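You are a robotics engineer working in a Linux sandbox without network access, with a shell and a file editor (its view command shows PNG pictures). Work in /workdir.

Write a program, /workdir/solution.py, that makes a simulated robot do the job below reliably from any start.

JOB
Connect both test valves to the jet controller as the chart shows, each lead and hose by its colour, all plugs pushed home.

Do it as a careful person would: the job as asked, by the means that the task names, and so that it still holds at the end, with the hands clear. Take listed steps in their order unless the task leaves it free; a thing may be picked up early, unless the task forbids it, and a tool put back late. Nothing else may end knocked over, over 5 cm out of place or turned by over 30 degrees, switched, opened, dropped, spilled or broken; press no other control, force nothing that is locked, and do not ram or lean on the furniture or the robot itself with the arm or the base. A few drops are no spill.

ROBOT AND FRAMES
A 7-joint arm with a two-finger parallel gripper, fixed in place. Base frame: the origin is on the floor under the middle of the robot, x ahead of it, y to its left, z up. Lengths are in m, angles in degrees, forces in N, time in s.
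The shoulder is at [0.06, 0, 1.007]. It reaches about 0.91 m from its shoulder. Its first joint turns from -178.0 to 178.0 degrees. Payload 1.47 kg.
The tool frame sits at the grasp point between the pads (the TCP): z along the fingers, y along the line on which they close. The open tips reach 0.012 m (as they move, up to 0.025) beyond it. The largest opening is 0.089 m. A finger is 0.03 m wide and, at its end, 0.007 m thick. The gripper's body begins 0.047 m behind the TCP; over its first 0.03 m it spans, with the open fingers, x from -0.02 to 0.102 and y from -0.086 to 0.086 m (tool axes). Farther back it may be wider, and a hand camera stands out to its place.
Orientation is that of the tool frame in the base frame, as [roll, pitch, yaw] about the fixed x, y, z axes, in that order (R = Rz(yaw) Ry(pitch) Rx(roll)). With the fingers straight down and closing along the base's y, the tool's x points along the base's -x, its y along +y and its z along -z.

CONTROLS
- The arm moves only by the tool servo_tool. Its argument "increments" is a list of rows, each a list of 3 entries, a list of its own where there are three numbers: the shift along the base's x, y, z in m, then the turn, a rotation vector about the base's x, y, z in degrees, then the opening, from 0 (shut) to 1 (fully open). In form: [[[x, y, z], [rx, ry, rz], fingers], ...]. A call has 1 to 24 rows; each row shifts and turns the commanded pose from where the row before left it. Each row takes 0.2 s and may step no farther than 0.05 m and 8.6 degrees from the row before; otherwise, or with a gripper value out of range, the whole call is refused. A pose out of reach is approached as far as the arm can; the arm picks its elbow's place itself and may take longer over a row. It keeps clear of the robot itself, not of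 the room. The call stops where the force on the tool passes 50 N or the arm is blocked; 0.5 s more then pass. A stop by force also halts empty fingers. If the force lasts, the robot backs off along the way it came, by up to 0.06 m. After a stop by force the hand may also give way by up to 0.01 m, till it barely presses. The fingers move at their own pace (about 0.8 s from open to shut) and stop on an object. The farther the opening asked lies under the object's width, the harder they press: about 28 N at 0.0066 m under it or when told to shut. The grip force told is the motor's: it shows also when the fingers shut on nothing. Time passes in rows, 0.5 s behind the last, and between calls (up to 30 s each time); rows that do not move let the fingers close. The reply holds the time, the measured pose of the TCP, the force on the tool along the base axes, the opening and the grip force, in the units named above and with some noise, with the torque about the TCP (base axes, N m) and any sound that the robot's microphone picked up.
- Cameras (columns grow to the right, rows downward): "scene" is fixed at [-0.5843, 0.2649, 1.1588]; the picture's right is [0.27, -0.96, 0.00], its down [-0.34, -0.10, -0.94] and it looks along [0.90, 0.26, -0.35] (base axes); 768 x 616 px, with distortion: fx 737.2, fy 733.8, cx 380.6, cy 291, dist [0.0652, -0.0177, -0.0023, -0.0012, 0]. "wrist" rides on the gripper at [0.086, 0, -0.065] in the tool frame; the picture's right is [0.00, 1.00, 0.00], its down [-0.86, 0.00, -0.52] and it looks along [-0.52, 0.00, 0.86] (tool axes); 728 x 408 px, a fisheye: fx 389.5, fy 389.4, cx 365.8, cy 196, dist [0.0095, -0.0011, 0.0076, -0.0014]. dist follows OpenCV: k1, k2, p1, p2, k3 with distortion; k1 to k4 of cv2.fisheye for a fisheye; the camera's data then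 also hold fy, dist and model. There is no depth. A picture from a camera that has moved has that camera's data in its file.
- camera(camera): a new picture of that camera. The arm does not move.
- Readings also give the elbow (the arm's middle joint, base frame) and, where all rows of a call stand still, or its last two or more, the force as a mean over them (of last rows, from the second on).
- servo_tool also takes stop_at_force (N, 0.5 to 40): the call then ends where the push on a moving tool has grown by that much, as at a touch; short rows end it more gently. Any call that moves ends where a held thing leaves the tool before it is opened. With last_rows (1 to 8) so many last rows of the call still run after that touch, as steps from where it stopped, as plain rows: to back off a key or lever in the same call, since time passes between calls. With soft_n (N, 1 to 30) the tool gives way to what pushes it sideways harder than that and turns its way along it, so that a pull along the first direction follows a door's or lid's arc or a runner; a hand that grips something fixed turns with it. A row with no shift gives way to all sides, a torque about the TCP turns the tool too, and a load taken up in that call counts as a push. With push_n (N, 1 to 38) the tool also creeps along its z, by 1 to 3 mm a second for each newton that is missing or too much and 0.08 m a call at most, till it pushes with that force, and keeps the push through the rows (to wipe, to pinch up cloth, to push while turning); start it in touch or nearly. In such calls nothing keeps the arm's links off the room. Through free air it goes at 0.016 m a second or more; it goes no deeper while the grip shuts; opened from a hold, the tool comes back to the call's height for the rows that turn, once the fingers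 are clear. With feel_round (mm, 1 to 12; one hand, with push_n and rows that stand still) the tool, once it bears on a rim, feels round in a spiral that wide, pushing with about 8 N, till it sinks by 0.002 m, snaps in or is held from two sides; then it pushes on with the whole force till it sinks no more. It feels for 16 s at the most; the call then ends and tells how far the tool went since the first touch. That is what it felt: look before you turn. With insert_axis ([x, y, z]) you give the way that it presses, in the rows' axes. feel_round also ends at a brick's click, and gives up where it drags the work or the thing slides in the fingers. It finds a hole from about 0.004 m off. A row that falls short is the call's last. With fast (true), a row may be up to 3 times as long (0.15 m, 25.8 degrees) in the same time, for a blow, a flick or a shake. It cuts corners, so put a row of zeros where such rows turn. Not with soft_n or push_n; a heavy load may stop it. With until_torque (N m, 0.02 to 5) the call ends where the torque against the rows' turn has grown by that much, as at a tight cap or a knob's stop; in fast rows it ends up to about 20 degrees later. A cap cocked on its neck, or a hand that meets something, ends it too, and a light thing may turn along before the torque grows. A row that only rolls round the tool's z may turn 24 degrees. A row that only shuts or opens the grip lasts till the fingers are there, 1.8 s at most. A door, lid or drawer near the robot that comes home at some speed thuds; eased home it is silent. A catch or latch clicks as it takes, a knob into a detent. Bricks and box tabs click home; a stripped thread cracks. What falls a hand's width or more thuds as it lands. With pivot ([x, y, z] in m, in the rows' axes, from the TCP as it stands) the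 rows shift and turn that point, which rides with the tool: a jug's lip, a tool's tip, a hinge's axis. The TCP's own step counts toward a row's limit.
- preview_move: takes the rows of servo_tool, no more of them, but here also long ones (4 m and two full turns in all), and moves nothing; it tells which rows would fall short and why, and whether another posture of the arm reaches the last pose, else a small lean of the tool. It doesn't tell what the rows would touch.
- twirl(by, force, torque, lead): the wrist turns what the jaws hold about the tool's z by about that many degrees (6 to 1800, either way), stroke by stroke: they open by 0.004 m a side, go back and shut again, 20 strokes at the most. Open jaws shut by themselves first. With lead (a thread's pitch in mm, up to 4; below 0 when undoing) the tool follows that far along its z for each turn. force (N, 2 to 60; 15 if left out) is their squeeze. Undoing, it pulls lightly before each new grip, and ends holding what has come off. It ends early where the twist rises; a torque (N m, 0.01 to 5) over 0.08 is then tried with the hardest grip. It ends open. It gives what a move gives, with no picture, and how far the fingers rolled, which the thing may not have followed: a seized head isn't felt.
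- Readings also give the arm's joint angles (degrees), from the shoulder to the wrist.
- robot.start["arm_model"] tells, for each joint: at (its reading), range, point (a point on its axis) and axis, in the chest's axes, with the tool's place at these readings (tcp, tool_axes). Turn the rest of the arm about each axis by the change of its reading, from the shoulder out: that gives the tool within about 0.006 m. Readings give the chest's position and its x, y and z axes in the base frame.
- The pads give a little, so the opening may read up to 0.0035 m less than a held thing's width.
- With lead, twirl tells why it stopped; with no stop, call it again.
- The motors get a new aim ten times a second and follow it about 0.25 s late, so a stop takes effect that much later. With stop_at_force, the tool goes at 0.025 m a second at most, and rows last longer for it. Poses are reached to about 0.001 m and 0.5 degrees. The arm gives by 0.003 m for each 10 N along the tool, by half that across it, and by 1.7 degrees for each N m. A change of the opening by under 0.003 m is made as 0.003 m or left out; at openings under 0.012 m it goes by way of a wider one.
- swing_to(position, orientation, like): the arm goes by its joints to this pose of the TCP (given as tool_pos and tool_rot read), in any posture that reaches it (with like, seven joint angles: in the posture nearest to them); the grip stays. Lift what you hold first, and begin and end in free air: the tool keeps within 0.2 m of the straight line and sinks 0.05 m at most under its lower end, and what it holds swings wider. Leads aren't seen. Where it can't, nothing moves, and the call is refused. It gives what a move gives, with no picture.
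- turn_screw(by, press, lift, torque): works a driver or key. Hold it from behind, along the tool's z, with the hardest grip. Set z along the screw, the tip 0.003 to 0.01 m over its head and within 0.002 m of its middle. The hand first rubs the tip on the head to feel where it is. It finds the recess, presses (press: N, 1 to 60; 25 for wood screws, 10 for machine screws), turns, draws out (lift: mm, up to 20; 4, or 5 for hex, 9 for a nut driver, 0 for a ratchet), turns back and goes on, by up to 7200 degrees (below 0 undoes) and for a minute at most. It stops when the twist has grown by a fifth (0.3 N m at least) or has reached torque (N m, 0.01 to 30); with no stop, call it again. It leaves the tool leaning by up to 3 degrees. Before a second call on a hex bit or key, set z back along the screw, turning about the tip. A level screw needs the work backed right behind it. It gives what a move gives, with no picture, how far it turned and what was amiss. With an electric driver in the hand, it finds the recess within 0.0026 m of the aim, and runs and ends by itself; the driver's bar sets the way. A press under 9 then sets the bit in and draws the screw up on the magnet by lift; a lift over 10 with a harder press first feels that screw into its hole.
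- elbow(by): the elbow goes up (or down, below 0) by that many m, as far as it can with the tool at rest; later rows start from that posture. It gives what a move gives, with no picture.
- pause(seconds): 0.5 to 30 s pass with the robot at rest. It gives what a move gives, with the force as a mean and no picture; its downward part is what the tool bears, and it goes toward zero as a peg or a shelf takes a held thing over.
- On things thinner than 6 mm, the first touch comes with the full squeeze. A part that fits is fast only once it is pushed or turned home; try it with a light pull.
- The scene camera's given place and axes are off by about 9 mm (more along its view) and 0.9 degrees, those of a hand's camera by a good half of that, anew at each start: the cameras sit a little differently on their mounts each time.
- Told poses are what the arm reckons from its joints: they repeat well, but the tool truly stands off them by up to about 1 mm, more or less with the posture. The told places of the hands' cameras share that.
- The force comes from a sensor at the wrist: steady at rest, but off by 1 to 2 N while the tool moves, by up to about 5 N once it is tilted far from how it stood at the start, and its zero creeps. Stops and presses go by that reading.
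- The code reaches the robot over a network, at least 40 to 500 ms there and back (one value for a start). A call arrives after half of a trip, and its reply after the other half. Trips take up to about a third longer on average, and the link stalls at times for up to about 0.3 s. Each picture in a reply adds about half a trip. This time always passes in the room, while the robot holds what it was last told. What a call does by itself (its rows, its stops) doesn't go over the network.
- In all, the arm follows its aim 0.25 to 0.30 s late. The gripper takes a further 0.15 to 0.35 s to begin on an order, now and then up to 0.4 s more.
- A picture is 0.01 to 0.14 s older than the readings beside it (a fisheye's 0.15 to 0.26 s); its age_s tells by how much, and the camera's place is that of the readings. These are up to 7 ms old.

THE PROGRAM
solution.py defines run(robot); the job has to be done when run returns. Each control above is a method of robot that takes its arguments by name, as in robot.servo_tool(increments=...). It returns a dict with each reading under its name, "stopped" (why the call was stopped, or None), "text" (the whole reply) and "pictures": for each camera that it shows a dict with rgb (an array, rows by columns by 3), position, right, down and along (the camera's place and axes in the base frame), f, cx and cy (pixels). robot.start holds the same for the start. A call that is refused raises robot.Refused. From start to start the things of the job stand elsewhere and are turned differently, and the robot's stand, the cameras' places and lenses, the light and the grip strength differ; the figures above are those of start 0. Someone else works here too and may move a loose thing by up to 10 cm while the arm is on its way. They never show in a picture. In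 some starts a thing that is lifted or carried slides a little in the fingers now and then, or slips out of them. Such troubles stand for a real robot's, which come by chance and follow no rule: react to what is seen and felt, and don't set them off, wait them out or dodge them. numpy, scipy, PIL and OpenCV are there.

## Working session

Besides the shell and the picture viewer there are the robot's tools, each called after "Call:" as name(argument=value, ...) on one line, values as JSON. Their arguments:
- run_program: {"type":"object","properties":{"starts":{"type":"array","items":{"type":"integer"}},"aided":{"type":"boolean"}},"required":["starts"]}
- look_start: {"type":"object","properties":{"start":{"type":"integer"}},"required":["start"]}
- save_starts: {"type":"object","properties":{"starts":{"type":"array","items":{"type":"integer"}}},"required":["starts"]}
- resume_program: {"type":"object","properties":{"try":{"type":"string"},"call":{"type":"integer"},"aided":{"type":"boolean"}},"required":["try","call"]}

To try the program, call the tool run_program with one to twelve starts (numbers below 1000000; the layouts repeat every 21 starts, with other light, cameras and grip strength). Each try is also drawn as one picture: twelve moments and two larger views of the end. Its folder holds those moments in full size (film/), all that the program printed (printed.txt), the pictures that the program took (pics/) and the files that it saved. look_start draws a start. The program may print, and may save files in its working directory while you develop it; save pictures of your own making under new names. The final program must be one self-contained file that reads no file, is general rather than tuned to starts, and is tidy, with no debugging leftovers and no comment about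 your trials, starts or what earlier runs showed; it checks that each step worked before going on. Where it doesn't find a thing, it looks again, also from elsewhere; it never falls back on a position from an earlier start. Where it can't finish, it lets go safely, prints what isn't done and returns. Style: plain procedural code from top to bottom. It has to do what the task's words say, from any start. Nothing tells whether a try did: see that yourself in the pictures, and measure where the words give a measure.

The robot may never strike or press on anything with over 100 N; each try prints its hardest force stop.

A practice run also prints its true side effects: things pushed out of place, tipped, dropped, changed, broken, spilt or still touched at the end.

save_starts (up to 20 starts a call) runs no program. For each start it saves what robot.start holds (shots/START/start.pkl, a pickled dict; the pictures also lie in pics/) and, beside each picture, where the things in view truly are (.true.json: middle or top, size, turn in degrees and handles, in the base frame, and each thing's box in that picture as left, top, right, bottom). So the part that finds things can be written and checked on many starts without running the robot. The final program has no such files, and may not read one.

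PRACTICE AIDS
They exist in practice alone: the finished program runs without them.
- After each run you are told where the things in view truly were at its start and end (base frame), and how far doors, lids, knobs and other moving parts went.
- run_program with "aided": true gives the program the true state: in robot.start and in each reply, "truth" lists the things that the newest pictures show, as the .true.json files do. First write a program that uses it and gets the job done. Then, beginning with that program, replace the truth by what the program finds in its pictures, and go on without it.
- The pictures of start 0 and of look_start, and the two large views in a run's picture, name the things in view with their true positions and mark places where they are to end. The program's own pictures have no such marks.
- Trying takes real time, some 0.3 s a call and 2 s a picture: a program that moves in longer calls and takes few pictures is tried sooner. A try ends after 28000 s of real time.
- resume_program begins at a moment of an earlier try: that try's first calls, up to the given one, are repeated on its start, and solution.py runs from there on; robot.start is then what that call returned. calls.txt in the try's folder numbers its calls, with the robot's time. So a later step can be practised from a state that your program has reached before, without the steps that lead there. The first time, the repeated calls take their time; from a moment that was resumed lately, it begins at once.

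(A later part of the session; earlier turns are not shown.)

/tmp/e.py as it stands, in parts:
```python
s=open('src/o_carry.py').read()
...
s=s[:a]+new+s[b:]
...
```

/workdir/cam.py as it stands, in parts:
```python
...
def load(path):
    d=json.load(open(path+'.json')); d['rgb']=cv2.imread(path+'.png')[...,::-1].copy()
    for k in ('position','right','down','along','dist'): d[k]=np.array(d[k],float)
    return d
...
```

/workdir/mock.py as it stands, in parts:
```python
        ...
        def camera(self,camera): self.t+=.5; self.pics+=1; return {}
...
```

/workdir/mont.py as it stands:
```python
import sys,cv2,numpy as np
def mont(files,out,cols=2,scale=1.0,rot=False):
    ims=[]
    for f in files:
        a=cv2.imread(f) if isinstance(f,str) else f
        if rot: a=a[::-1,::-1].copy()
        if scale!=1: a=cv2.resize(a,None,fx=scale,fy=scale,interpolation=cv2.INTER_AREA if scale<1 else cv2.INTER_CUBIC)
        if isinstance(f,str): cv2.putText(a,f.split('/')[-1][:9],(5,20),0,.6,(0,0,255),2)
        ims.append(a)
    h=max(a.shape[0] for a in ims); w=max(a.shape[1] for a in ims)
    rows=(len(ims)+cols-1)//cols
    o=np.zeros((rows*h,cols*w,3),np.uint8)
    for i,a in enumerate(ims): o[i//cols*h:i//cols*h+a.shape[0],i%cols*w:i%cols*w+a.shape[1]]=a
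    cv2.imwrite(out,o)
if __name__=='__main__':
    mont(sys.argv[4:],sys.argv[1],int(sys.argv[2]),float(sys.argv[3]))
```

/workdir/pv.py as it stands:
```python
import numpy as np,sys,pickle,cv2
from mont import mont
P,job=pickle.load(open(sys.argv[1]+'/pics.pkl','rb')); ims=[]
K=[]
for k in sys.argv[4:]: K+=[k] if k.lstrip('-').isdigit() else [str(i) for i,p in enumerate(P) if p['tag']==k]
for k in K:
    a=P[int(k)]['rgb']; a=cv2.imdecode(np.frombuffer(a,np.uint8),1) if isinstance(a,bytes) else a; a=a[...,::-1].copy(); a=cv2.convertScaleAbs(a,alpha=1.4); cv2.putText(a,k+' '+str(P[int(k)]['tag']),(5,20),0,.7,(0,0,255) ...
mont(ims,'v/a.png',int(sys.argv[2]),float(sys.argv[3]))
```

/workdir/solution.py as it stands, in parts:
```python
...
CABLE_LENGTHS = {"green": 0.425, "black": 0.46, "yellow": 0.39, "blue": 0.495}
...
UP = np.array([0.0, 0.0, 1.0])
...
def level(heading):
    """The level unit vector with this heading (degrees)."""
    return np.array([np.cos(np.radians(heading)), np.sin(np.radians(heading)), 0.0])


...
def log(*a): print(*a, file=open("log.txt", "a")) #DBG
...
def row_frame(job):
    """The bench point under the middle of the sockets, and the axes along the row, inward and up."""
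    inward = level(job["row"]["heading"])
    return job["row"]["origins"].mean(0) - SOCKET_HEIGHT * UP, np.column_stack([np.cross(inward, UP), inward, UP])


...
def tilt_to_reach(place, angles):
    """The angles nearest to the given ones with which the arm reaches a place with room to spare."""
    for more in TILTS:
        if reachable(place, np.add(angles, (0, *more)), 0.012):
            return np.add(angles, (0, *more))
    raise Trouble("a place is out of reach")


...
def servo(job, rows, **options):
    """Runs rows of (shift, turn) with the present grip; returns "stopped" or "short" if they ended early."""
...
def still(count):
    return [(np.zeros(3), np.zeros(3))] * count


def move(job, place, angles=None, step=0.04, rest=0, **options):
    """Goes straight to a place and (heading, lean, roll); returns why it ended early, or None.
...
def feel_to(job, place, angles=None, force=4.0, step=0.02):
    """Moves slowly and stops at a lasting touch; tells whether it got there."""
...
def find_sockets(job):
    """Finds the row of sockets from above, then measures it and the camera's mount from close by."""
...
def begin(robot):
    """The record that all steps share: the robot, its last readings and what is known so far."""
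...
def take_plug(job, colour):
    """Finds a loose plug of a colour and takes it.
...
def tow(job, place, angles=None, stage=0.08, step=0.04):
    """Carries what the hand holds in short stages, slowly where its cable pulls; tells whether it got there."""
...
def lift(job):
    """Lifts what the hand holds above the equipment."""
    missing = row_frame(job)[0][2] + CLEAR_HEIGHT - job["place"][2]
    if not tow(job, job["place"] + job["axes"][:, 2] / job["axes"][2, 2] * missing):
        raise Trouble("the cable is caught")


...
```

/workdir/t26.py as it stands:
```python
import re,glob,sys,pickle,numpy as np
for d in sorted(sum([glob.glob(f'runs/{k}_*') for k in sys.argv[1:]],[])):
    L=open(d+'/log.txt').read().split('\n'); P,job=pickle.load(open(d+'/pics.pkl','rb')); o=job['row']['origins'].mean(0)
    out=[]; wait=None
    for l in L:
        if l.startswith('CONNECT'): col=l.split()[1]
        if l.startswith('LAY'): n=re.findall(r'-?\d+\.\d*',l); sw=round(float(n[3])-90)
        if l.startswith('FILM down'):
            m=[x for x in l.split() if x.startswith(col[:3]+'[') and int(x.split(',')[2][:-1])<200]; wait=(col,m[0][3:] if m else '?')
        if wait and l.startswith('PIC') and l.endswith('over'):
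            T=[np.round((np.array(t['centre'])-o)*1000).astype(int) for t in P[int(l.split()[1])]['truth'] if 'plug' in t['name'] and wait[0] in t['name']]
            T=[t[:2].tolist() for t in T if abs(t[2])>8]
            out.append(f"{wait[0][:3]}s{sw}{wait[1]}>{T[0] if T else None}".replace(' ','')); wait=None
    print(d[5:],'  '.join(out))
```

Call:
run_program(starts=[57,45,50,54,42,43,46,48,59,55,53,47], aided=true)

```text
start 57: the program ran to its end; ended at 794 s after 446 calls; force stops 0; side effects: blue hose a on the floor; blue hose b on the floor; picture: runs/025_start57/film.png
truly, at the start (base frame, m): blue air hose middle [0.1, 0.328, 0.743]; blue hose plug middle [-0.148, 0.323, 0.747], turned 91.0 degrees; blue hose plug middle [0.348, 0.331, 0.747], turned 91.0 degrees; black trigger lead middle [0.174, 0.411, 0.743]; black plug middle [-0.053, 0.416, 0.747], turned 81.0 degrees; black plug middle [0.402, 0.414, 0.747], turned 86.0 degrees; green air hose middle [0.095, 0.46, 0.748]; green hose plug middle [-0.115, 0.455, 0.747], turned -93.0 degrees; green hose plug middle [0.299, 0.511, 0.747], turned 112.0 degrees; yellow trigger lead middle [0.161, 0.485, 0.743]; yellow plug middle [-0.032, 0.471, 0.747], turned 94.0 degrees; yellow plug middle [0.355, 0.497, 0.747], turned 95.0 degrees
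truly, at the end (base frame, m): blue air hose middle [0.321, 0.253, 0.003]; blue hose plug middle [0.561, 0.196, 0.007], turned -110.0 degrees; black trigger lead middle [0.232, 0.411, 0.762]; black plug middle [0.333, 0.523, 0.785], turned 158.0 degrees; black plug middle [0.124, 0.523, 0.785], turned 179.0 degrees; green air hose middle [0.298, 0.415, 0.764]; green hose plug middle [0.377, 0.523, 0.785], turned 180.0 degrees; green hose plug middle [0.222, 0.523, 0.785], turned 180.0 degrees; yellow trigger lead middle [-0.001, 0.426, 0.763]; yellow plug middle [0.078, 0.522, 0.785], turned 178.0 degrees; yellow plug middle [-0.077, 0.523, 0.785], turned 176.0 degrees
black to TRIG 2: the plug slid in the fingers
blue to AIR 1: the cable was not found
blue to AIR 1: the cable was not found
blue to AIR 1: the cable was not found
blue to AIR 1: the cable was not found
blue to AIR 1: the cable was not found
blue to AIR 1: the cable was not found
blue to AIR 1: the cable was not found
blue to AIR 1: the cable was not found
blue to AIR 1: the cable was not found
blue to AIR 1: the cable was not found
blue to AIR 1: the cable was not found
blue to AIR 1: the cable was not found
blue to AIR 1: the cable was not found
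blue to AIR 1: the cable was not found
blue to AIR 1: the cable was not found
blue to AIR 1: the cable was not found
blue to AIR 1: the cable was not found
blue to AIR 1: the cable was not found
Not done: no plug is home in VALVE A AIR, AIR 1

start 45: the program ran to its end; ended at 583 s after 355 calls; force stops 0; side effects: none; picture: runs/025_start45/film.png
truly, at the start (base frame, m): blue air hose middle [0.234, 0.392, 0.743]; blue hose plug middle [-0.013, 0.403, 0.747], turned 88.0 degrees; blue hose plug middle [0.482, 0.38, 0.747], turned 88.0 degrees; black trigger lead middle [0.343, 0.488, 0.743]; black plug middle [0.117, 0.452, 0.747], turned 96.0 degrees; black plug middle [0.57, 0.523, 0.747], turned 96.0 degrees; green air hose middle [0.19, 0.501, 0.744]; green hose plug middle [-0.017, 0.541, 0.747], turned -100.0 degrees; green hose plug middle [0.394, 0.444, 0.747], turned 70.0 degrees; yellow trigger lead middle [0.296, 0.512, 0.744]; yellow plug middle [0.129, 0.601, 0.747], turned 48.0 degrees; yellow plug middle [0.484, 0.466, 0.747], turned -100.0 degrees
truly, at the end (base frame, m): blue air hose middle [0.17, 0.45, 0.761]; blue hose plug middle [0.276, 0.573, 0.785], turned 171.0 degrees; blue hose plug middle [0.068, 0.573, 0.785], turned 10.0 degrees; black trigger lead middle [0.331, 0.461, 0.761]; black plug middle [0.433, 0.573, 0.785], turned 5.0 degrees; black plug middle [0.224, 0.573, 0.785], turned -179.0 degrees; green air hose middle [0.396, 0.466, 0.761]; green hose plug middle [0.477, 0.573, 0.785], turned 179.0 degrees; green hose plug middle [0.322, 0.573, 0.785], turned -180.0 degrees; yellow trigger lead middle [0.101, 0.477, 0.763]; yellow plug middle [0.178, 0.573, 0.785], turned 1.0 degrees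; yellow plug middle [0.023, 0.573, 0.785], turned 1.0 degrees
All eight plugs are home.

start 50: the program ran to its end; ended at 565 s after 301 calls; force stops 0; side effects: none; picture: runs/025_start50/film.png
truly, at the start (base frame, m): blue air hose middle [0.136, 0.349, 0.743]; blue hose plug middle [-0.111, 0.364, 0.747], turned 87.0 degrees; blue hose plug middle [0.384, 0.331, 0.747], turned 86.0 degrees; black trigger lead middle [0.283, 0.385, 0.743]; black plug middle [0.053, 0.389, 0.747], turned 89.0 degrees; black plug middle [0.513, 0.379, 0.747], turned 89.0 degrees; green air hose middle [0.309, 0.404, 0.744]; green hose plug middle [0.149, 0.289, 0.746], turned 134.0 degrees; green hose plug middle [0.513, 0.423, 0.747], turned -94.0 degrees; yellow trigger lead middle [0.127, 0.458, 0.743]; yellow plug middle [-0.064, 0.424, 0.747], turned 100.0 degrees; yellow plug middle [0.319, 0.489, 0.747], turned 101.0 degrees
truly, at the end (base frame, m): blue air hose middle [0.115, 0.4, 0.76]; blue hose plug middle [0.226, 0.523, 0.785], turned 179.0 degrees; blue hose plug middle [0.017, 0.523, 0.785], turned 3.0 degrees; black trigger lead middle [0.28, 0.411, 0.761]; black plug middle [0.383, 0.523, 0.785], turned 149.0 degrees; black plug middle [0.174, 0.523, 0.785], turned -180.0 degrees; green air hose middle [0.349, 0.416, 0.762]; green hose plug middle [0.427, 0.523, 0.785], turned 1.0 degrees; green hose plug middle [0.272, 0.523, 0.785], turned 2.0 degrees; yellow trigger lead middle [0.048, 0.426, 0.762]; yellow plug middle [0.128, 0.523, 0.785], turned 173.0 degrees; yellow plug middle [-0.027, 0.523, 0.785], turned 179.0 degrees
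All eight plugs are home.

start 54: the program ran to its end; ended at 624 s after 376 calls; force stops 1, the hardest at 50 N; side effects: none; picture: runs/025_start54/film.png
truly, at the start (base frame, m): blue air hose middle [0.062, 0.353, 0.743]; blue hose plug middle [-0.185, 0.368, 0.747], turned 86.0 degrees; blue hose plug middle [0.31, 0.337, 0.747], turned 87.0 degrees; black trigger lead middle [0.128, 0.387, 0.743]; black plug middle [-0.101, 0.373, 0.747], turned 94.0 degrees; black plug middle [0.358, 0.397, 0.747], turned 94.0 degrees; green air hose middle [0.042, 0.431, 0.743]; green hose plug middle [-0.169, 0.406, 0.747], turned 96.0 degrees; green hose plug middle [0.253, 0.452, 0.747], turned -84.0 degrees; yellow trigger lead middle [0.131, 0.479, 0.743]; yellow plug middle [-0.062, 0.493, 0.747], turned 85.0 degrees; yellow plug middle [0.325, 0.461, 0.747], turned 86.0 degrees
truly, at the end (base frame, m): blue air hose middle [0.063, 0.412, 0.765]; blue hose plug middle [-0.033, 0.523, 0.785], turned -9.0 degrees; blue hose plug middle [0.176, 0.523, 0.785], turned -180.0 degrees; black trigger lead middle [0.231, 0.411, 0.762]; black plug middle [0.333, 0.523, 0.785], turned 56.0 degrees; black plug middle [0.124, 0.523, 0.785], turned -179.0 degrees; green air hose middle [0.291, 0.417, 0.761]; green hose plug middle [0.377, 0.523, 0.785], turned 5.0 degrees; green hose plug middle [0.222, 0.523, 0.785], turned -179.0 degrees; yellow trigger lead middle [0.005, 0.426, 0.765]; yellow plug middle [0.078, 0.523, 0.785], turned 179.0 degrees; yellow plug middle [-0.077, 0.523, 0.785], turned 180.0 degrees
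All eight plugs are home.

start 42: the program ran to its end; ended at 482 s after 304 calls; force stops 0; side effects: none; picture: runs/025_start42/film.png
truly, at the start (base frame, m): blue air hose middle [0.123, 0.517, 0.743]; blue hose plug middle [-0.125, 0.514, 0.747], turned 90.0 degrees; blue hose plug middle [0.371, 0.534, 0.747], turned 97.0 degrees; black trigger lead middle [0.239, 0.401, 0.743]; black plug middle [0.011, 0.377, 0.747], turned 96.0 degrees; black plug middle [0.469, 0.422, 0.747], turned 96.0 degrees; green air hose middle [0.323, 0.494, 0.743]; green hose plug middle [0.111, 0.493, 0.747], turned 88.0 degrees; green hose plug middle [0.536, 0.496, 0.747], turned -90.0 degrees; yellow trigger lead middle [0.261, 0.548, 0.743]; yellow plug middle [0.067, 0.544, 0.747], turned 91.0 degrees; yellow plug middle [0.455, 0.547, 0.747], turned 91.0 degrees
truly, at the end (base frame, m): blue air hose middle [0.172, 0.45, 0.761]; blue hose plug middle [0.276, 0.573, 0.785], turned 1.0 degrees; blue hose plug middle [0.067, 0.573, 0.785], turned 6.0 degrees; black trigger lead middle [0.33, 0.461, 0.761]; black plug middle [0.433, 0.573, 0.785], turned 8.0 degrees; black plug middle [0.224, 0.573, 0.785], turned -180.0 degrees; green air hose middle [0.397, 0.466, 0.762]; green hose plug middle [0.477, 0.573, 0.785], turned 5.0 degrees; green hose plug middle [0.322, 0.573, 0.785], turned 179.0 degrees; yellow trigger lead middle [0.098, 0.476, 0.763]; yellow plug middle [0.178, 0.573, 0.785], turned 179.0 degrees; yellow plug middle [0.023, 0.573, 0.785], turned -179.0 degrees
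All eight plugs are home.

start 43: the program ran to its end; ended at 500 s after 305 calls; force stops 0; side effects: none; picture: runs/025_start43/film.png
truly, at the start (base frame, m): blue air hose middle [0.365, 0.423, 0.743]; blue hose plug middle [0.119, 0.394, 0.747], turned 97.0 degrees; blue hose plug middle [0.612, 0.449, 0.747], turned 97.0 degrees; black trigger lead middle [0.31, 0.483, 0.744]; black plug middle [0.085, 0.45, 0.747], turned -92.0 degrees; black plug middle [0.536, 0.519, 0.747], turned 99.0 degrees; green air hose middle [0.164, 0.482, 0.743]; green hose plug middle [-0.047, 0.487, 0.747], turned 87.0 degrees; green hose plug middle [0.374, 0.462, 0.747], turned -93.0 degrees; yellow trigger lead middle [0.254, 0.53, 0.743]; yellow plug middle [0.06, 0.541, 0.747], turned 86.0 degrees; yellow plug middle [0.447, 0.516, 0.747], turned 87.0 degrees
truly, at the end (base frame, m): blue air hose middle [0.165, 0.45, 0.761]; blue hose plug middle [0.276, 0.573, 0.785], turned -151.0 degrees; blue hose plug middle [0.067, 0.573, 0.785], turned 5.0 degrees; black trigger lead middle [0.331, 0.461, 0.761]; black plug middle [0.433, 0.573, 0.785], turned 43.0 degrees; black plug middle [0.224, 0.573, 0.785], turned -180.0 degrees; green air hose middle [0.398, 0.466, 0.762]; green hose plug middle [0.477, 0.573, 0.785], turned 23.0 degrees; green hose plug middle [0.322, 0.573, 0.785], turned 180.0 degrees; yellow trigger lead middle [0.098, 0.476, 0.763]; yellow plug middle [0.178, 0.573, 0.785], turned 179.0 degrees; yellow plug middle [0.023, 0.573, 0.785], turned 180.0 degrees
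All eight plugs are home.

start 46: the program ran to its end; ended at 744 s after 388 calls; force stops 0; side effects: none; picture: runs/025_start46/film.png
truly, at the start (base frame, m): blue air hose middle [0.302, 0.364, 0.743]; blue hose plug middle [0.055, 0.337, 0.747], turned 96.0 degrees; blue hose plug middle [0.549, 0.387, 0.747], turned 96.0 degrees; black trigger lead middle [0.177, 0.422, 0.743]; black plug middle [-0.051, 0.446, 0.747], turned 83.0 degrees; black plug middle [0.406, 0.394, 0.747], turned 84.0 degrees; green air hose middle [0.232, 0.447, 0.743]; green hose plug middle [0.02, 0.448, 0.747], turned -94.0 degrees; green hose plug middle [0.444, 0.443, 0.747], turned 90.0 degrees; yellow trigger lead middle [0.333, 0.477, 0.743]; yellow plug middle [0.14, 0.47, 0.747], turned 87.0 degrees; yellow plug middle [0.527, 0.49, 0.747], turned 95.0 degrees
truly, at the end (base frame, m): blue air hose middle [0.173, 0.4, 0.761]; blue hose plug middle [0.276, 0.523, 0.785], turned 1.0 degrees; blue hose plug middle [0.067, 0.523, 0.785], turned 52.0 degrees; black trigger lead middle [0.332, 0.427, 0.766]; black plug middle [0.224, 0.523, 0.785], turned -1.0 degrees; black plug middle [0.433, 0.523, 0.785], turned -180.0 degrees; green air hose middle [0.401, 0.416, 0.762]; green hose plug middle [0.477, 0.523, 0.785], turned 8.0 degrees; green hose plug middle [0.322, 0.523, 0.785], turned -180.0 degrees; yellow trigger lead middle [0.105, 0.425, 0.765]; yellow plug middle [0.178, 0.523, 0.785], turned 168.0 degrees; yellow plug middle [0.023, 0.523, 0.785], turned -180.0 degrees
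All eight plugs are home.

start 48: the program ran to its end; ended at 523 s after 309 calls; force stops 1, the hardest at 53 N; side effects: none; picture: runs/025_start48/film.png
truly, at the start (base frame, m): blue air hose middle [0.275, 0.386, 0.743]; blue hose plug middle [0.027, 0.392, 0.747], turned 89.0 degrees; blue hose plug middle [0.523, 0.378, 0.747], turned 88.0 degrees; black trigger lead middle [0.233, 0.464, 0.743]; black plug middle [0.004, 0.479, 0.747], turned 86.0 degrees; black plug middle [0.463, 0.447, 0.747], turned 86.0 degrees; green air hose middle [0.344, 0.484, 0.743]; green hose plug middle [0.132, 0.492, 0.747], turned 88.0 degrees; green hose plug middle [0.556, 0.474, 0.747], turned -93.0 degrees; yellow trigger lead middle [0.312, 0.539, 0.743]; yellow plug middle [0.118, 0.535, 0.747], turned 91.0 degrees; yellow plug middle [0.506, 0.54, 0.747], turned 92.0 degrees
truly, at the end (base frame, m): blue air hose middle [0.272, 0.45, 0.76]; blue hose plug middle [0.376, 0.573, 0.785], turned 9.0 degrees; blue hose plug middle [0.167, 0.573, 0.785], turned 169.0 degrees; black trigger lead middle [0.432, 0.461, 0.762]; black plug middle [0.533, 0.572, 0.785], turned 1.0 degrees; black plug middle [0.324, 0.573, 0.785], turned -180.0 degrees; green air hose middle [0.498, 0.466, 0.762]; green hose plug middle [0.577, 0.573, 0.785], turned 1.0 degrees; green hose plug middle [0.422, 0.573, 0.785], turned 0.0 degrees; yellow trigger lead middle [0.199, 0.476, 0.763]; yellow plug middle [0.278, 0.573, 0.785], turned 179.0 degrees; yellow plug middle [0.123, 0.573, 0.785], turned 179.0 degrees
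All eight plugs are home.

start 59: the program ran to its end; ended at 555 s after 311 calls; force stops 0; side effects: none; picture: runs/025_start59/film.png
truly, at the start (base frame, m): blue air hose middle [0.227, 0.39, 0.743]; blue hose plug middle [-0.02, 0.373, 0.747], turned 94.0 degrees; blue hose plug middle [0.475, 0.404, 0.747], turned 94.0 degrees; black trigger lead middle [0.191, 0.481, 0.743]; black plug middle [-0.039, 0.484, 0.747], turned 89.0 degrees; black plug middle [0.421, 0.474, 0.747], turned -92.0 degrees; green air hose middle [0.307, 0.495, 0.743]; green hose plug middle [0.096, 0.507, 0.747], turned 86.0 degrees; green hose plug middle [0.519, 0.48, 0.747], turned -94.0 degrees; yellow trigger lead middle [0.17, 0.537, 0.743]; yellow plug middle [-0.024, 0.533, 0.747], turned 91.0 degrees; yellow plug middle [0.364, 0.537, 0.747], turned 92.0 degrees
truly, at the end (base frame, m): blue air hose middle [0.119, 0.45, 0.761]; blue hose plug middle [0.226, 0.573, 0.785], turned 179.0 degrees; blue hose plug middle [0.017, 0.573, 0.785], turned 9.0 degrees; black trigger lead middle [0.276, 0.46, 0.76]; black plug middle [0.383, 0.573, 0.785], turned 161.0 degrees; black plug middle [0.174, 0.573, 0.785], turned -179.0 degrees; green air hose middle [0.345, 0.465, 0.761]; green hose plug middle [0.427, 0.573, 0.785], turned 18.0 degrees; green hose plug middle [0.272, 0.573, 0.785], turned 179.0 degrees; yellow trigger lead middle [0.047, 0.476, 0.762]; yellow plug middle [0.128, 0.573, 0.785], turned 179.0 degrees; yellow plug middle [-0.027, 0.573, 0.785], turned 180.0 degrees
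All eight plugs are home.

start 55: the program ran to its end; ended at 574 s after 302 calls; force stops 0; side effects: none; picture: runs/025_start55/film.png
truly, at the start (base frame, m): blue air hose middle [0.227, 0.426, 0.744]; blue hose plug middle [-0.018, 0.454, 0.747], turned -99.0 degrees; blue hose plug middle [0.471, 0.393, 0.747], turned 84.0 degrees; black trigger lead middle [0.23, 0.409, 0.743]; black plug middle [0.0, 0.386, 0.747], turned 96.0 degrees; black plug middle [0.459, 0.431, 0.747], turned -88.0 degrees; green air hose middle [0.235, 0.511, 0.743]; green hose plug middle [0.026, 0.538, 0.747], turned 84.0 degrees; green hose plug middle [0.445, 0.485, 0.747], turned -90.0 degrees; yellow trigger lead middle [0.308, 0.525, 0.743]; yellow plug middle [0.116, 0.517, 0.747], turned -70.0 degrees; yellow plug middle [0.5, 0.522, 0.747], turned 87.0 degrees
truly, at the end (base frame, m): blue air hose middle [0.218, 0.45, 0.762]; blue hose plug middle [0.326, 0.573, 0.785], turned -6.0 degrees; blue hose plug middle [0.117, 0.573, 0.785], turned 140.0 degrees; black trigger lead middle [0.377, 0.46, 0.761]; black plug middle [0.483, 0.573, 0.785], turned 9.0 degrees; black plug middle [0.274, 0.573, 0.785], turned -180.0 degrees; green air hose middle [0.445, 0.466, 0.761]; green hose plug middle [0.527, 0.573, 0.785], turned 0.0 degrees; green hose plug middle [0.372, 0.573, 0.785], turned -1.0 degrees; yellow trigger lead middle [0.148, 0.476, 0.762]; yellow plug middle [0.228, 0.573, 0.785], turned 153.0 degrees; yellow plug middle [0.073, 0.573, 0.785], turned 180.0 degrees
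All eight plugs are home.

start 53: the program ran to its end; ended at 538 s after 304 calls; force stops 0; side effects: none; picture: runs/025_start53/film.png
truly, at the start (base frame, m): blue air hose middle [0.155, 0.401, 0.743]; blue hose plug middle [-0.087, 0.454, 0.747], turned 78.0 degrees; blue hose plug middle [0.397, 0.345, 0.747], turned 77.0 degrees; black trigger lead middle [0.28, 0.408, 0.743]; black plug middle [0.051, 0.411, 0.747], turned -89.0 degrees; black plug middle [0.51, 0.405, 0.747], turned 89.0 degrees; green air hose middle [0.269, 0.442, 0.743]; green hose plug middle [0.057, 0.443, 0.747], turned 89.0 degrees; green hose plug middle [0.481, 0.438, 0.747], turned -92.0 degrees; yellow trigger lead middle [0.198, 0.49, 0.743]; yellow plug middle [0.004, 0.488, 0.747], turned 90.0 degrees; yellow plug middle [0.392, 0.488, 0.747], turned 91.0 degrees
truly, at the end (base frame, m): blue air hose middle [0.17, 0.4, 0.761]; blue hose plug middle [0.276, 0.523, 0.785], turned 19.0 degrees; blue hose plug middle [0.068, 0.523, 0.785], turned 155.0 degrees; black trigger lead middle [0.331, 0.411, 0.761]; black plug middle [0.433, 0.523, 0.785], turned 172.0 degrees; black plug middle [0.224, 0.523, 0.785], turned -180.0 degrees; green air hose middle [0.397, 0.416, 0.761]; green hose plug middle [0.477, 0.523, 0.785], turned 7.0 degrees; green hose plug middle [0.322, 0.523, 0.785], turned 179.0 degrees; yellow trigger lead middle [0.098, 0.426, 0.762]; yellow plug middle [0.178, 0.523, 0.785], turned 179.0 degrees; yellow plug middle [0.023, 0.523, 0.785], turned -179.0 degrees
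All eight plugs are home.

start 47: the program ran to its end; ended at 515 s after 303 calls; force stops 0; side effects: none; picture: runs/025_start47/film.png
truly, at the start (base frame, m): blue air hose middle [0.414, 0.385, 0.743]; blue hose plug middle [0.168, 0.356, 0.747], turned -75.0 degrees; blue hose plug middle [0.661, 0.412, 0.747], turned 97.0 degrees; black trigger lead middle [0.289, 0.351, 0.743]; black plug middle [0.06, 0.375, 0.747], turned 84.0 degrees; black plug middle [0.517, 0.324, 0.747], turned 84.0 degrees; green air hose middle [0.372, 0.449, 0.743]; green hose plug middle [0.16, 0.446, 0.747], turned 91.0 degrees; green hose plug middle [0.584, 0.449, 0.747], turned -90.0 degrees; yellow trigger lead middle [0.336, 0.492, 0.743]; yellow plug middle [0.142, 0.492, 0.747], turned 89.0 degrees; yellow plug middle [0.53, 0.487, 0.747], turned 90.0 degrees
truly, at the end (base frame, m): blue air hose middle [0.219, 0.401, 0.764]; blue hose plug middle [0.326, 0.523, 0.785], turned -178.0 degrees; blue hose plug middle [0.117, 0.523, 0.785], turned -2.0 degrees; black trigger lead middle [0.379, 0.411, 0.762]; black plug middle [0.483, 0.523, 0.785], turned 27.0 degrees; black plug middle [0.274, 0.523, 0.785], turned -178.0 degrees; green air hose middle [0.443, 0.416, 0.761]; green hose plug middle [0.527, 0.523, 0.785], turned 156.0 degrees; green hose plug middle [0.372, 0.523, 0.785], turned 179.0 degrees; yellow trigger lead middle [0.148, 0.426, 0.762]; yellow plug middle [0.228, 0.523, 0.785], turned 174.0 degrees; yellow plug middle [0.073, 0.523, 0.785], turned 1.0 degrees
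All eight plugs are home.
```

```bash
cd /workdir; python3 t26.py 025; python3 sm.py runs/025_start57 | cut -c1-400 | head -12; python3 pv.py runs/025_start57 3 0.66 over | head; python3 - <<'E'
import pickle
P,_=pickle.load(open('/workdir/runs/025_start57/pics.pkl','rb')); print([i for i,p in enumerate(P) if p['tag']=='over'][:14])
E
```

```text
025_start42 gres0[-147,-110,14]>[-101,-200]  blas15[-220,-116,26]>[-193,-114]  yels45[-330,-126,13]>[-321,-113]  blus45[-416,-121,14]>[-385,-176]
025_start43 gres0[-108,-103,14]>[-104,-97]  blas15[-161,-167,10]>[-159,-159]  yels45[-345,-139,14]>[-380,-122]  blus45[-367,-53,14]>[-386,-29]
025_start45 gres0[-90,-102,16]>[-115,-94]  blas15[-156,-138,15]>[-151,-128]  yels45[-351,-129,15]>[-346,-116]  blus45[-379,-123,16]>[-387,-118]
025_start46 gres30[-86,-143,11]>[-79,-130]  blas15[-105,-106,15]>[-94,-102]  yels75[-203,-229,12]>[-250,-202]  blus60[-369,-117,15]>[-376,-105]
025_start47 gres0[-109,-58,14]>[-110,-53]  blas0[-156,-121,13]>[-145,-110]  yels60[-333,-146,13]>[-332,-136]  blus45[-361,-131,14]>[-397,-64]
025_start48 gres0[-116,-185,15]>[-111,-168]  blas0[-185,-124,27]>[-167,-124]  yels30[-366,-112,15]>[-361,-101]  blus30[-369,-147,14]>[-387,-137]
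025_start50 gres30[-82,-137,16]>[-77,-132]  blas30[-207,-137,26]>[-190,-128]  yels75[-373,-64,14]>[-364,-47]  blus75[-435,-6,14]>[-385,-18]
025_start53 gres0[-113,-33,15]>[-110,-97]  blas15[-41,-168,14]>[-8,-185]  yels75[-381,-133,14]>[-376,-104]  blus60[-402,-130,14]>[-390,-118]
025_start54 gres30[-86,-126,13]>[-113,-111]  blas30[-151,-150,11]>[-143,-137]  yels75[-270,-139,13]>[-335,-226]  blus75[-364,-69,6]>[-335,-37]
025_start55 gres0[-151,-114,14]>[-116,-136]  blas15[-167,-116,14]>[-196,-97]  yels45[-362,-126,13]>[-376,-117]  blus30[-355,-133,14]>[-390,-108]
025_start57 gres15[-128,-84,12]>[-116,-92]  blas30[-143,-233,10]>[-144,-233]  yels75[-317,-48,11]>[-312,-34]
025_start59 gres15[-147,-95,13]>[-91,-185]  blas15[-103,-147,12]>[-184,-72]  yels75[-332,-133,13]>[-372,-126]  blus75[-339,-131,13]>[-389,-154]
runs/025_start57 
 35 gre>VALVEBAIR F(0.79,-277,-79,176)(0.62,161,-19,20) g[175 0 0 ]d7.8 lay[-123, -100] top[-130,-76,41] ih-0.5 t3.7 p8.6 H snap 3.9 [ -4. -38. 3.] 
 112 gre>AIR2 F(0.81,-126,-87,165) g[166 0 0 ]d7.6 ih-0.1 t5.1 p9.0 H snap 3.5 [ 0. -26. 1.] 
 165 bla>VALVEBTRIG F(0.84,-216,-116,168)(0.71,265,-120,-1) g[168 0 0 ]d7.8 lay[-202, -130] top[-241,-148,35] ih-0.2 t7.7 H snap 4.0 [ 0. -35. 1.] 
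 241 bla>TRIG2 F(0.8,-152,-243,234) g[221 -6 -15 ]d10.5 ih7.1 TROUBLE the plug slid in the fingers 
 283 bla>TRIG2 F(0.79,-24,-79,87) g[87 0 -3 ]d7.0 ih1.9 t5.1 p9.1 H snap 3.5 [ -1. -33. 5.] 
 327 yel>TRIG1 F(0.73,-196,-71,186)(0.56,212,-40,346) g[188 0 0 ]d7.8 lay[-357, -50] top[-367,-53,34] ih0.4 t1.8 f13.7 
 401 yel>VALVEATRIG F(0.63,-319,-23,131) g[130 0 -3 ]d6.8 ih0.5 t6.4 p11.1 H snap 3.3 [ 4. -38. 6.] 
 451 blu>AIR1 F F F TROUBLE the cable was not found 
 469 blu>AIR1 F F F TROUBLE the cable was not found 
 486 blu>AIR1 F F F TROUBLE the cable was not found 
 502 blu>AIR1 F F F TROUBLE the cable was not found 
[8, 12, 16, 20, 24, 28, 32, 36, 37, 38, 39, 40, 41, 42]
```

```bash
cd /workdir && python3 pv.py runs/025_start57 2 0.9 16 20 21 23 24 28; grep FILM runs/025_start57/log.txt | cut -c1-170
```

```text
FILM top [-130, -72, 462] blu[-298,-213,5] blu[198,-204,5] bla[-203,-120,5] bla[252,-121,5] gre[-136,-54,453] gre[-130,-76,41] yel[-183,-75,5] yel[199,-38,5]
FILM down [-5, -73, 380] blu[-298,-213,5] blu[198,-204,5] bla[-203,-120,5] bla[252,-121,5] gre[-11,-55,372] gre[-128,-84,12] yel[-183,-75,5] yel[199,-38,5]
FILM top [-216, -105, 493] blu[-300,-215,5] blu[198,-205,5] bla[-226,-90,484] bla[-241,-148,35] gre[226,-12,43] gre[71,-13,43] yel[-185,-72,5] yel[199,-38,5]
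FILM down [-90, -106, 415] blu[-290,-219,5] blu[198,-205,5] bla[-101,-91,406] bla[-143,-233,10] gre[226,-12,43] gre[71,-13,43] yel[-185,-72,5] yel[199,-38,5]
FILM top [-384, -43, 423] bla[182,-12,43] bla[-27,-13,43] gre[226,-12,43] gre[71,-13,43] yel[-402,-38,414] yel[-367,-53,34]
FILM down [-259, -42, 344] bla[182,-12,43] bla[-27,-13,43] gre[226,-12,43] gre[71,-13,43] yel[-278,-38,335] yel[-317,-48,11]
```

View /workdir/v/a.png

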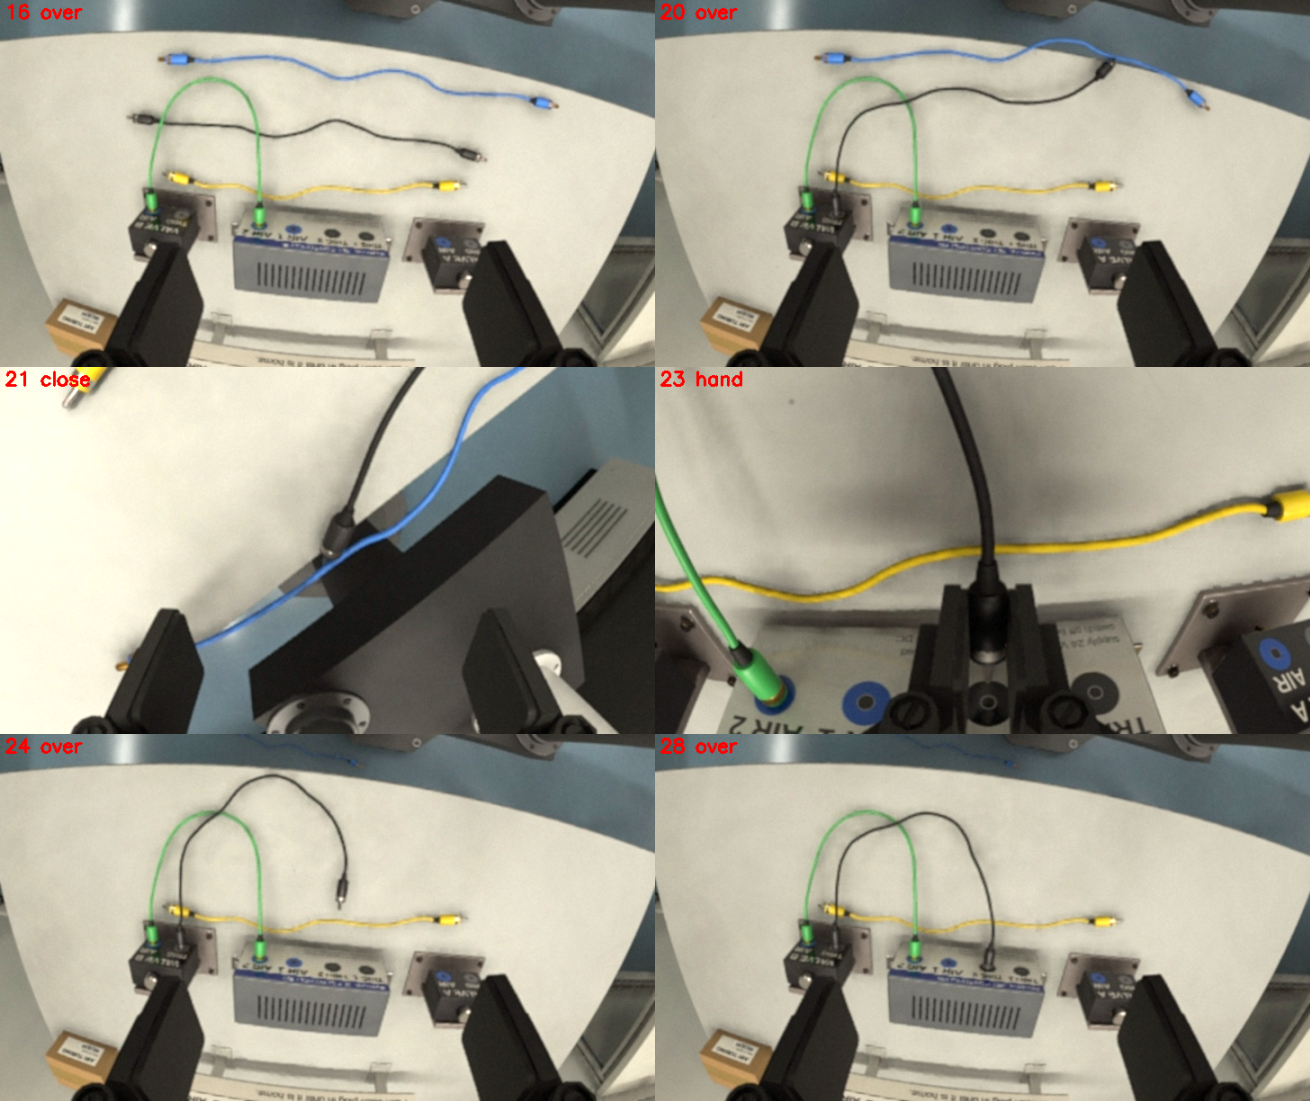

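```bash
cd /workdir && cat > m9.py <<'E'


def far_plug(job, colour):
    origin, frame = row_frame(job)
    T = [np.round((np.array(t["centre"]) - origin) @ frame * 1000).astype(int) for t in job["robot"].camera(camera="scene").get("truth") or [] if "plug" in t["name"] and colour in t["name"]]
    T = [t for t in T if t[2] < 150]
    return T[0] if T else np.array([999, 999, 999])


PATHS = {"A": ((0.04, 0.04, 0.0035), (0.125, 0.08, 0.007), (0.205, 0.16, 0.016)),
         "B": ((0.06, 0.02, 0.005), (0.16, 0.05, 0.005), (0.22, 0.085, 0.007), (0.30, 0.165, 0.016)),
         "C": ((0.03, 0.018, 0.005), (0.11, 0.04, 0.005), (0.17, 0.085, 0.007), (0.25, 0.165, 0.016))}


def run(robot):
    job = begin(robot)
    find_sockets(job)
    k = int(round(job["row"]["origins"][1][0] * 20 + job["row"]["origins"][1][1] * 20))
    colour = ["blue", "yellow", "black", "green"][k % 4]
    origin, frame = row_frame(job)
    held, _ = take_plug(job, colour)
    lift(job)
    spot = np.array([-0.06, origin[1] - 0.125, origin[2]]); s = (spot - origin) @ frame * 1000
    first = True
    for swing in (30, 75, 120, 165, 210, 255):
        angles = np.array([90.0 + swing, 45, 0])
        top = spot + level(angles[0]) * 0.028 + (CABLE_LENGTHS[colour] + 0.035) * UP
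        angles = tilt_to_reach(top, angles)
        for variant, path in PATHS.items():
            tow(job, top - 0.13 * UP, tilt_to_reach(top - 0.13 * UP, angles), stage=0.07)
            feel_to(job, top, angles, 6.0, step=0.003)
            if first or variant == "A":
                row = []
                for _ in range(4):
                    row.append(far_plug(job, colour)[:2] - s[:2].astype(int)); servo(job, still(1))
                log("SWINGS", *row); first = False
            a = far_plug(job, colour)
            for across, down, step in path:
                place = top + frame[:, 0] * across - down * UP
                move(job, place, tilt_to_reach(place, angles), step=step)
            b = far_plug(job, colour)
            log("RES", variant, colour, swing, *np.round(a[:2] - s[:2]).astype(int), a[2], *np.round(b[:2] - s[:2]).astype(int))
E
cat src/[a-y]_*.py m9.py > solution.py && python3 -c "import solution"; python3 - <<'E'
import pickle,glob
for d in sorted(glob.glob('/workdir/runs/025_*')):
    o=pickle.load(open(d+'/pics.pkl','rb'))[1]['row']['origins'][1]; print(d[-2:],o.round(3),int(round(o[0]*20+o[1]*20))%4)
E
```

```text
42 [0.249 0.584 0.785] 1
43 [0.251 0.585 0.785] 1
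45 [0.249 0.584 0.783] 1
46 [0.251 0.534 0.784] 0
47 [0.3   0.535 0.786] 1
48 [0.35  0.584 0.784] 3
50 [0.2   0.535 0.785] 3
53 [0.25  0.535 0.785] 0
54 [0.15  0.535 0.786] 2
55 [0.3   0.585 0.785] 2
57 [0.151 0.536 0.786] 2
59 [0.2   0.585 0.786] 0
```

Call:
run_program(starts=[42,55,59,48], aided=true)

```text
start 42: the program ran to its end; ended at 541 s after 287 calls; force stops 0; side effects: yellow lead a is still touched; picture: runs/026_start42/film.png
truly, at the start (base frame, m): blue air hose middle [0.123, 0.517, 0.743]; blue hose plug middle [-0.125, 0.514, 0.747], turned 90.0 degrees; blue hose plug middle [0.371, 0.534, 0.747], turned 97.0 degrees; black trigger lead middle [0.239, 0.401, 0.743]; black plug middle [0.011, 0.377, 0.747], turned 96.0 degrees; black plug middle [0.469, 0.422, 0.747], turned 96.0 degrees; green air hose middle [0.323, 0.494, 0.743]; green hose plug middle [0.111, 0.493, 0.747], turned 88.0 degrees; green hose plug middle [0.536, 0.496, 0.747], turned -90.0 degrees; yellow trigger lead middle [0.261, 0.548, 0.743]; yellow plug middle [0.067, 0.544, 0.747], turned 91.0 degrees; yellow plug middle [0.455, 0.547, 0.747], turned 91.0 degrees
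truly, at the end (base frame, m): blue air hose middle [0.122, 0.519, 0.743]; blue hose plug middle [-0.126, 0.511, 0.747], turned -87.0 degrees; blue hose plug middle [0.37, 0.531, 0.747], turned 93.0 degrees; black trigger lead middle [0.239, 0.401, 0.743]; black plug middle [0.011, 0.377, 0.747], turned 96.0 degrees; black plug middle [0.469, 0.422, 0.747], turned 96.0 degrees; green air hose middle [0.323, 0.494, 0.743]; green hose plug middle [0.111, 0.494, 0.747], turned 87.0 degrees; green hose plug middle [0.536, 0.496, 0.747], turned 90.0 degrees; yellow trigger lead middle [0.117, 0.495, 0.844]; yellow plug middle [0.232, 0.448, 0.981], turned 34.0 degrees; yellow plug middle [-0.016, 0.481, 0.747], turned 132.0 degrees

start 55: the program crashed; ended at 428 s after 202 calls; force stops 0; side effects: black lead a is still touched; picture: runs/026_start55/film.png
truly, at the start (base frame, m): blue air hose middle [0.227, 0.426, 0.744]; blue hose plug middle [-0.018, 0.454, 0.747], turned -99.0 degrees; blue hose plug middle [0.471, 0.393, 0.747], turned 84.0 degrees; black trigger lead middle [0.23, 0.409, 0.743]; black plug middle [0.0, 0.386, 0.747], turned 96.0 degrees; black plug middle [0.459, 0.431, 0.747], turned -88.0 degrees; green air hose middle [0.235, 0.511, 0.743]; green hose plug middle [0.026, 0.538, 0.747], turned 84.0 degrees; green hose plug middle [0.445, 0.485, 0.747], turned -90.0 degrees; yellow trigger lead middle [0.308, 0.525, 0.743]; yellow plug middle [0.116, 0.517, 0.747], turned -70.0 degrees; yellow plug middle [0.5, 0.522, 0.747], turned 87.0 degrees
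truly, at the end (base frame, m): blue air hose middle [0.223, 0.41, 0.743]; blue hose plug middle [-0.022, 0.44, 0.747], turned 69.0 degrees; blue hose plug middle [0.471, 0.392, 0.747], turned 84.0 degrees; black trigger lead middle [0.148, 0.51, 0.879]; black plug middle [0.174, 0.42, 1.057], turned -151.0 degrees; black plug middle [0.009, 0.498, 0.747], turned 114.0 degrees; green air hose middle [0.235, 0.511, 0.743]; green hose plug middle [0.027, 0.538, 0.747], turned 84.0 degrees; green hose plug middle [0.445, 0.485, 0.747], turned -90.0 degrees; yellow trigger lead middle [0.308, 0.525, 0.743]; yellow plug middle [0.116, 0.517, 0.747], turned -70.0 degrees; yellow plug middle [0.5, 0.522, 0.747], turned 87.0 degrees
Traceback (most recent call last):
  File "solution.py", line 1375, in run
    angles = tilt_to_reach(top, angles)
  File "solution.py", line 420, in tilt_to_reach
    raise Trouble("a place is out of reach")
<run_path>.Trouble: a place is out of reach

start 59: the program crashed; ended at 416 s after 203 calls; force stops 0; side effects: blue hose a is still touched; picture: runs/026_start59/film.png
truly, at the start (base frame, m): blue air hose middle [0.227, 0.39, 0.743]; blue hose plug middle [-0.02, 0.373, 0.747], turned 94.0 degrees; blue hose plug middle [0.475, 0.404, 0.747], turned 94.0 degrees; black trigger lead middle [0.191, 0.481, 0.743]; black plug middle [-0.039, 0.484, 0.747], turned 89.0 degrees; black plug middle [0.421, 0.474, 0.747], turned -92.0 degrees; green air hose middle [0.307, 0.495, 0.743]; green hose plug middle [0.096, 0.507, 0.747], turned 86.0 degrees; green hose plug middle [0.519, 0.48, 0.747], turned -94.0 degrees; yellow trigger lead middle [0.17, 0.537, 0.743]; yellow plug middle [-0.024, 0.533, 0.747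], turned 91.0 degrees; yellow plug middle [0.364, 0.537, 0.747], turned 92.0 degrees
truly, at the end (base frame, m): blue air hose middle [0.121, 0.493, 0.892]; blue hose plug middle [0.173, 0.426, 1.093], turned -153.0 degrees; blue hose plug middle [-0.04, 0.482, 0.747], turned 95.0 degrees; black trigger lead middle [0.19, 0.483, 0.743]; black plug middle [-0.039, 0.499, 0.747], turned -95.0 degrees; black plug middle [0.421, 0.475, 0.747], turned -91.0 degrees; green air hose middle [0.307, 0.495, 0.743]; green hose plug middle [0.096, 0.507, 0.747], turned 86.0 degrees; green hose plug middle [0.519, 0.48, 0.747], turned 86.0 degrees; yellow trigger lead middle [0.17, 0.537, 0.743]; yellow plug middle [-0.024, 0.533, 0.747], turned 91.0 degrees; yellow plug middle [0.364, 0.537, 0.747], turned 92.0 degrees
Traceback (most recent call last):
  File "solution.py", line 1375, in run
    angles = tilt_to_reach(top, angles)
  File "solution.py", line 420, in tilt_to_reach
    raise Trouble("a place is out of reach")
<run_path>.Trouble: a place is out of reach

start 48: the program crashed; ended at 381 s after 203 calls; force stops 0; side effects: green hose a is still touched; picture: runs/026_start48/film.png
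truly, at the start (base frame, m): blue air hose middle [0.275, 0.386, 0.743]; blue hose plug middle [0.027, 0.392, 0.747], turned 89.0 degrees; blue hose plug middle [0.523, 0.378, 0.747], turned 88.0 degrees; black trigger lead middle [0.233, 0.464, 0.743]; black plug middle [0.004, 0.479, 0.747], turned 86.0 degrees; black plug middle [0.463, 0.447, 0.747], turned 86.0 degrees; green air hose middle [0.344, 0.484, 0.743]; green hose plug middle [0.132, 0.492, 0.747], turned 88.0 degrees; green hose plug middle [0.556, 0.474, 0.747], turned -93.0 degrees; yellow trigger lead middle [0.312, 0.539, 0.743]; yellow plug middle [0.118, 0.535, 0.747], turned 91.0 degrees; yellow plug middle [0.506, 0.54, 0.747], turned 92.0 degrees
truly, at the end (base frame, m): blue air hose middle [0.275, 0.386, 0.743]; blue hose plug middle [0.027, 0.392, 0.747], turned 89.0 degrees; blue hose plug middle [0.523, 0.378, 0.747], turned 88.0 degrees; black trigger lead middle [0.232, 0.46, 0.743]; black plug middle [0.004, 0.48, 0.747], turned -103.0 degrees; black plug middle [0.462, 0.446, 0.747], turned 85.0 degrees; green air hose middle [0.11, 0.483, 0.861]; green hose plug middle [0.172, 0.415, 1.019], turned -147.0 degrees; green hose plug middle [-0.047, 0.47, 0.748], turned 100.0 degrees; yellow trigger lead middle [0.312, 0.539, 0.743]; yellow plug middle [0.118, 0.535, 0.747], turned 91.0 degrees; yellow plug middle [0.506, 0.54, 0.747], turned 92.0 degrees
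Traceback (most recent call last):
  File "solution.py", line 1375, in run
    angles = tilt_to_reach(top, angles)
  File "solution.py", line 420, in tilt_to_reach
    raise Trouble("a place is out of reach")
<run_path>.Trouble: a place is out of reach
```

```bash
cd /workdir && for s in 42 55 59 48; do echo start $s; grep RES runs/026_start$s/log.txt | awk '{r[$2]=r[$2] sprintf("  (%d,%d,%d)>(%d,%d)",$5,$6,$7,$8,$9); c=$3} END{print c; for(v in r) print v, r[v]}'; grep SWINGS runs/026_start$s/log.txt | head -3; done
```

```text
start 42
yellow
A   (42,-35,41)>(75,-17)  (19,12,39)>(12,-15)  (-4,-3,37)>(38,4)  (-15,-2,38)>(28,41)  (-9,16,46)>(31,40)  (-17,6,46)>(-26,18)
B   (-7,-14,39)>(32,30)  (14,10,35)>(68,-12)  (24,1,39)>(107,14)  (-33,-4,43)>(140,19)  (-32,18,47)>(108,34)  (9,-61,48)>(90,9)
C   (4,-7,35)>(71,-4)  (0,-3,38)>(4,3)  (6,-9,38)>(91,15)  (-13,-21,42)>(50,39)  (5,25,46)>(69,22)  (-7,1,41)>(44,22)
SWINGS [-101   13] [-27  68] [53 64] [66 10]
SWINGS [-25  -5] [-31 -16] [-12 -12] [12  1]
SWINGS [-11  -6] [-12  -2] [-5 -3] [-3 -4]
start 55
black
A   (1,-9,39)>(-49,142)  (11,-2,36)>(15,7)  (-3,1,39)>(32,3)  (-8,22,46)>(33,48)
B   (8,27,39)>(79,0)  (-8,8,35)>(35,52)  (4,14,40)>(92,14)  (-6,20,45)>(93,22)
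C   (-8,3,40)>(70,-3)  (-3,0,39)>(43,5)  (-3,2,40)>(52,12)  (-6,22,49)>(69,38)
SWINGS [-21   0] [ 1 23] [15 23] [15  9]
SWINGS [ 8 -3] [-35  -1] [-23   4] [23  4]
SWINGS [-4  0] [-6  1] [-3  1] [-3  1]
start 59
blue
A   (-3,5,32)>(-5,11)  (-6,2,33)>(30,0)  (-14,3,32)>(14,6)  (-13,25,45)>(-11,18)
B   (-13,7,32)>(37,10)  (-29,-4,28)>(19,9)  (-15,4,31)>(24,6)  (1,31,44)>(62,21)
C   (0,5,32)>(-33,0)  (-5,-1,33)>(0,8)  (-20,3,27)>(13,6)  (-42,29,44)>(20,21)
SWINGS [-2 24] [-2  7] [-3  3] [-3  6]
SWINGS [-9  1] [-7  1] [-6  2] [-6  2]
SWINGS [-14  -3] [-16   0] [-14   3] [-14   3]
start 48
green
A   (-2,17,39)>(50,-23)  (-2,2,39)>(-42,-18)  (-4,-1,39)>(-3,5)  (-12,18,45)>(0,22)
B   (12,-15,39)>(29,-31)  (-1,3,35)>(62,7)  (-15,0,39)>(58,1)  (-7,18,46)>(65,42)
C   (6,15,39)>(38,13)  (-16,11,39)>(16,-8)  (9,0,40)>(11,2)  (-10,18,42)>(13,11)
SWINGS [ 2 19] [  1 -19] [  0 -34] [ -2 -17]
SWINGS [ 5 12] [1 7] [0 4] [-1  3]
SWINGS [-7 -7] [-5 -5] [-4 -1] [-4  0]
```

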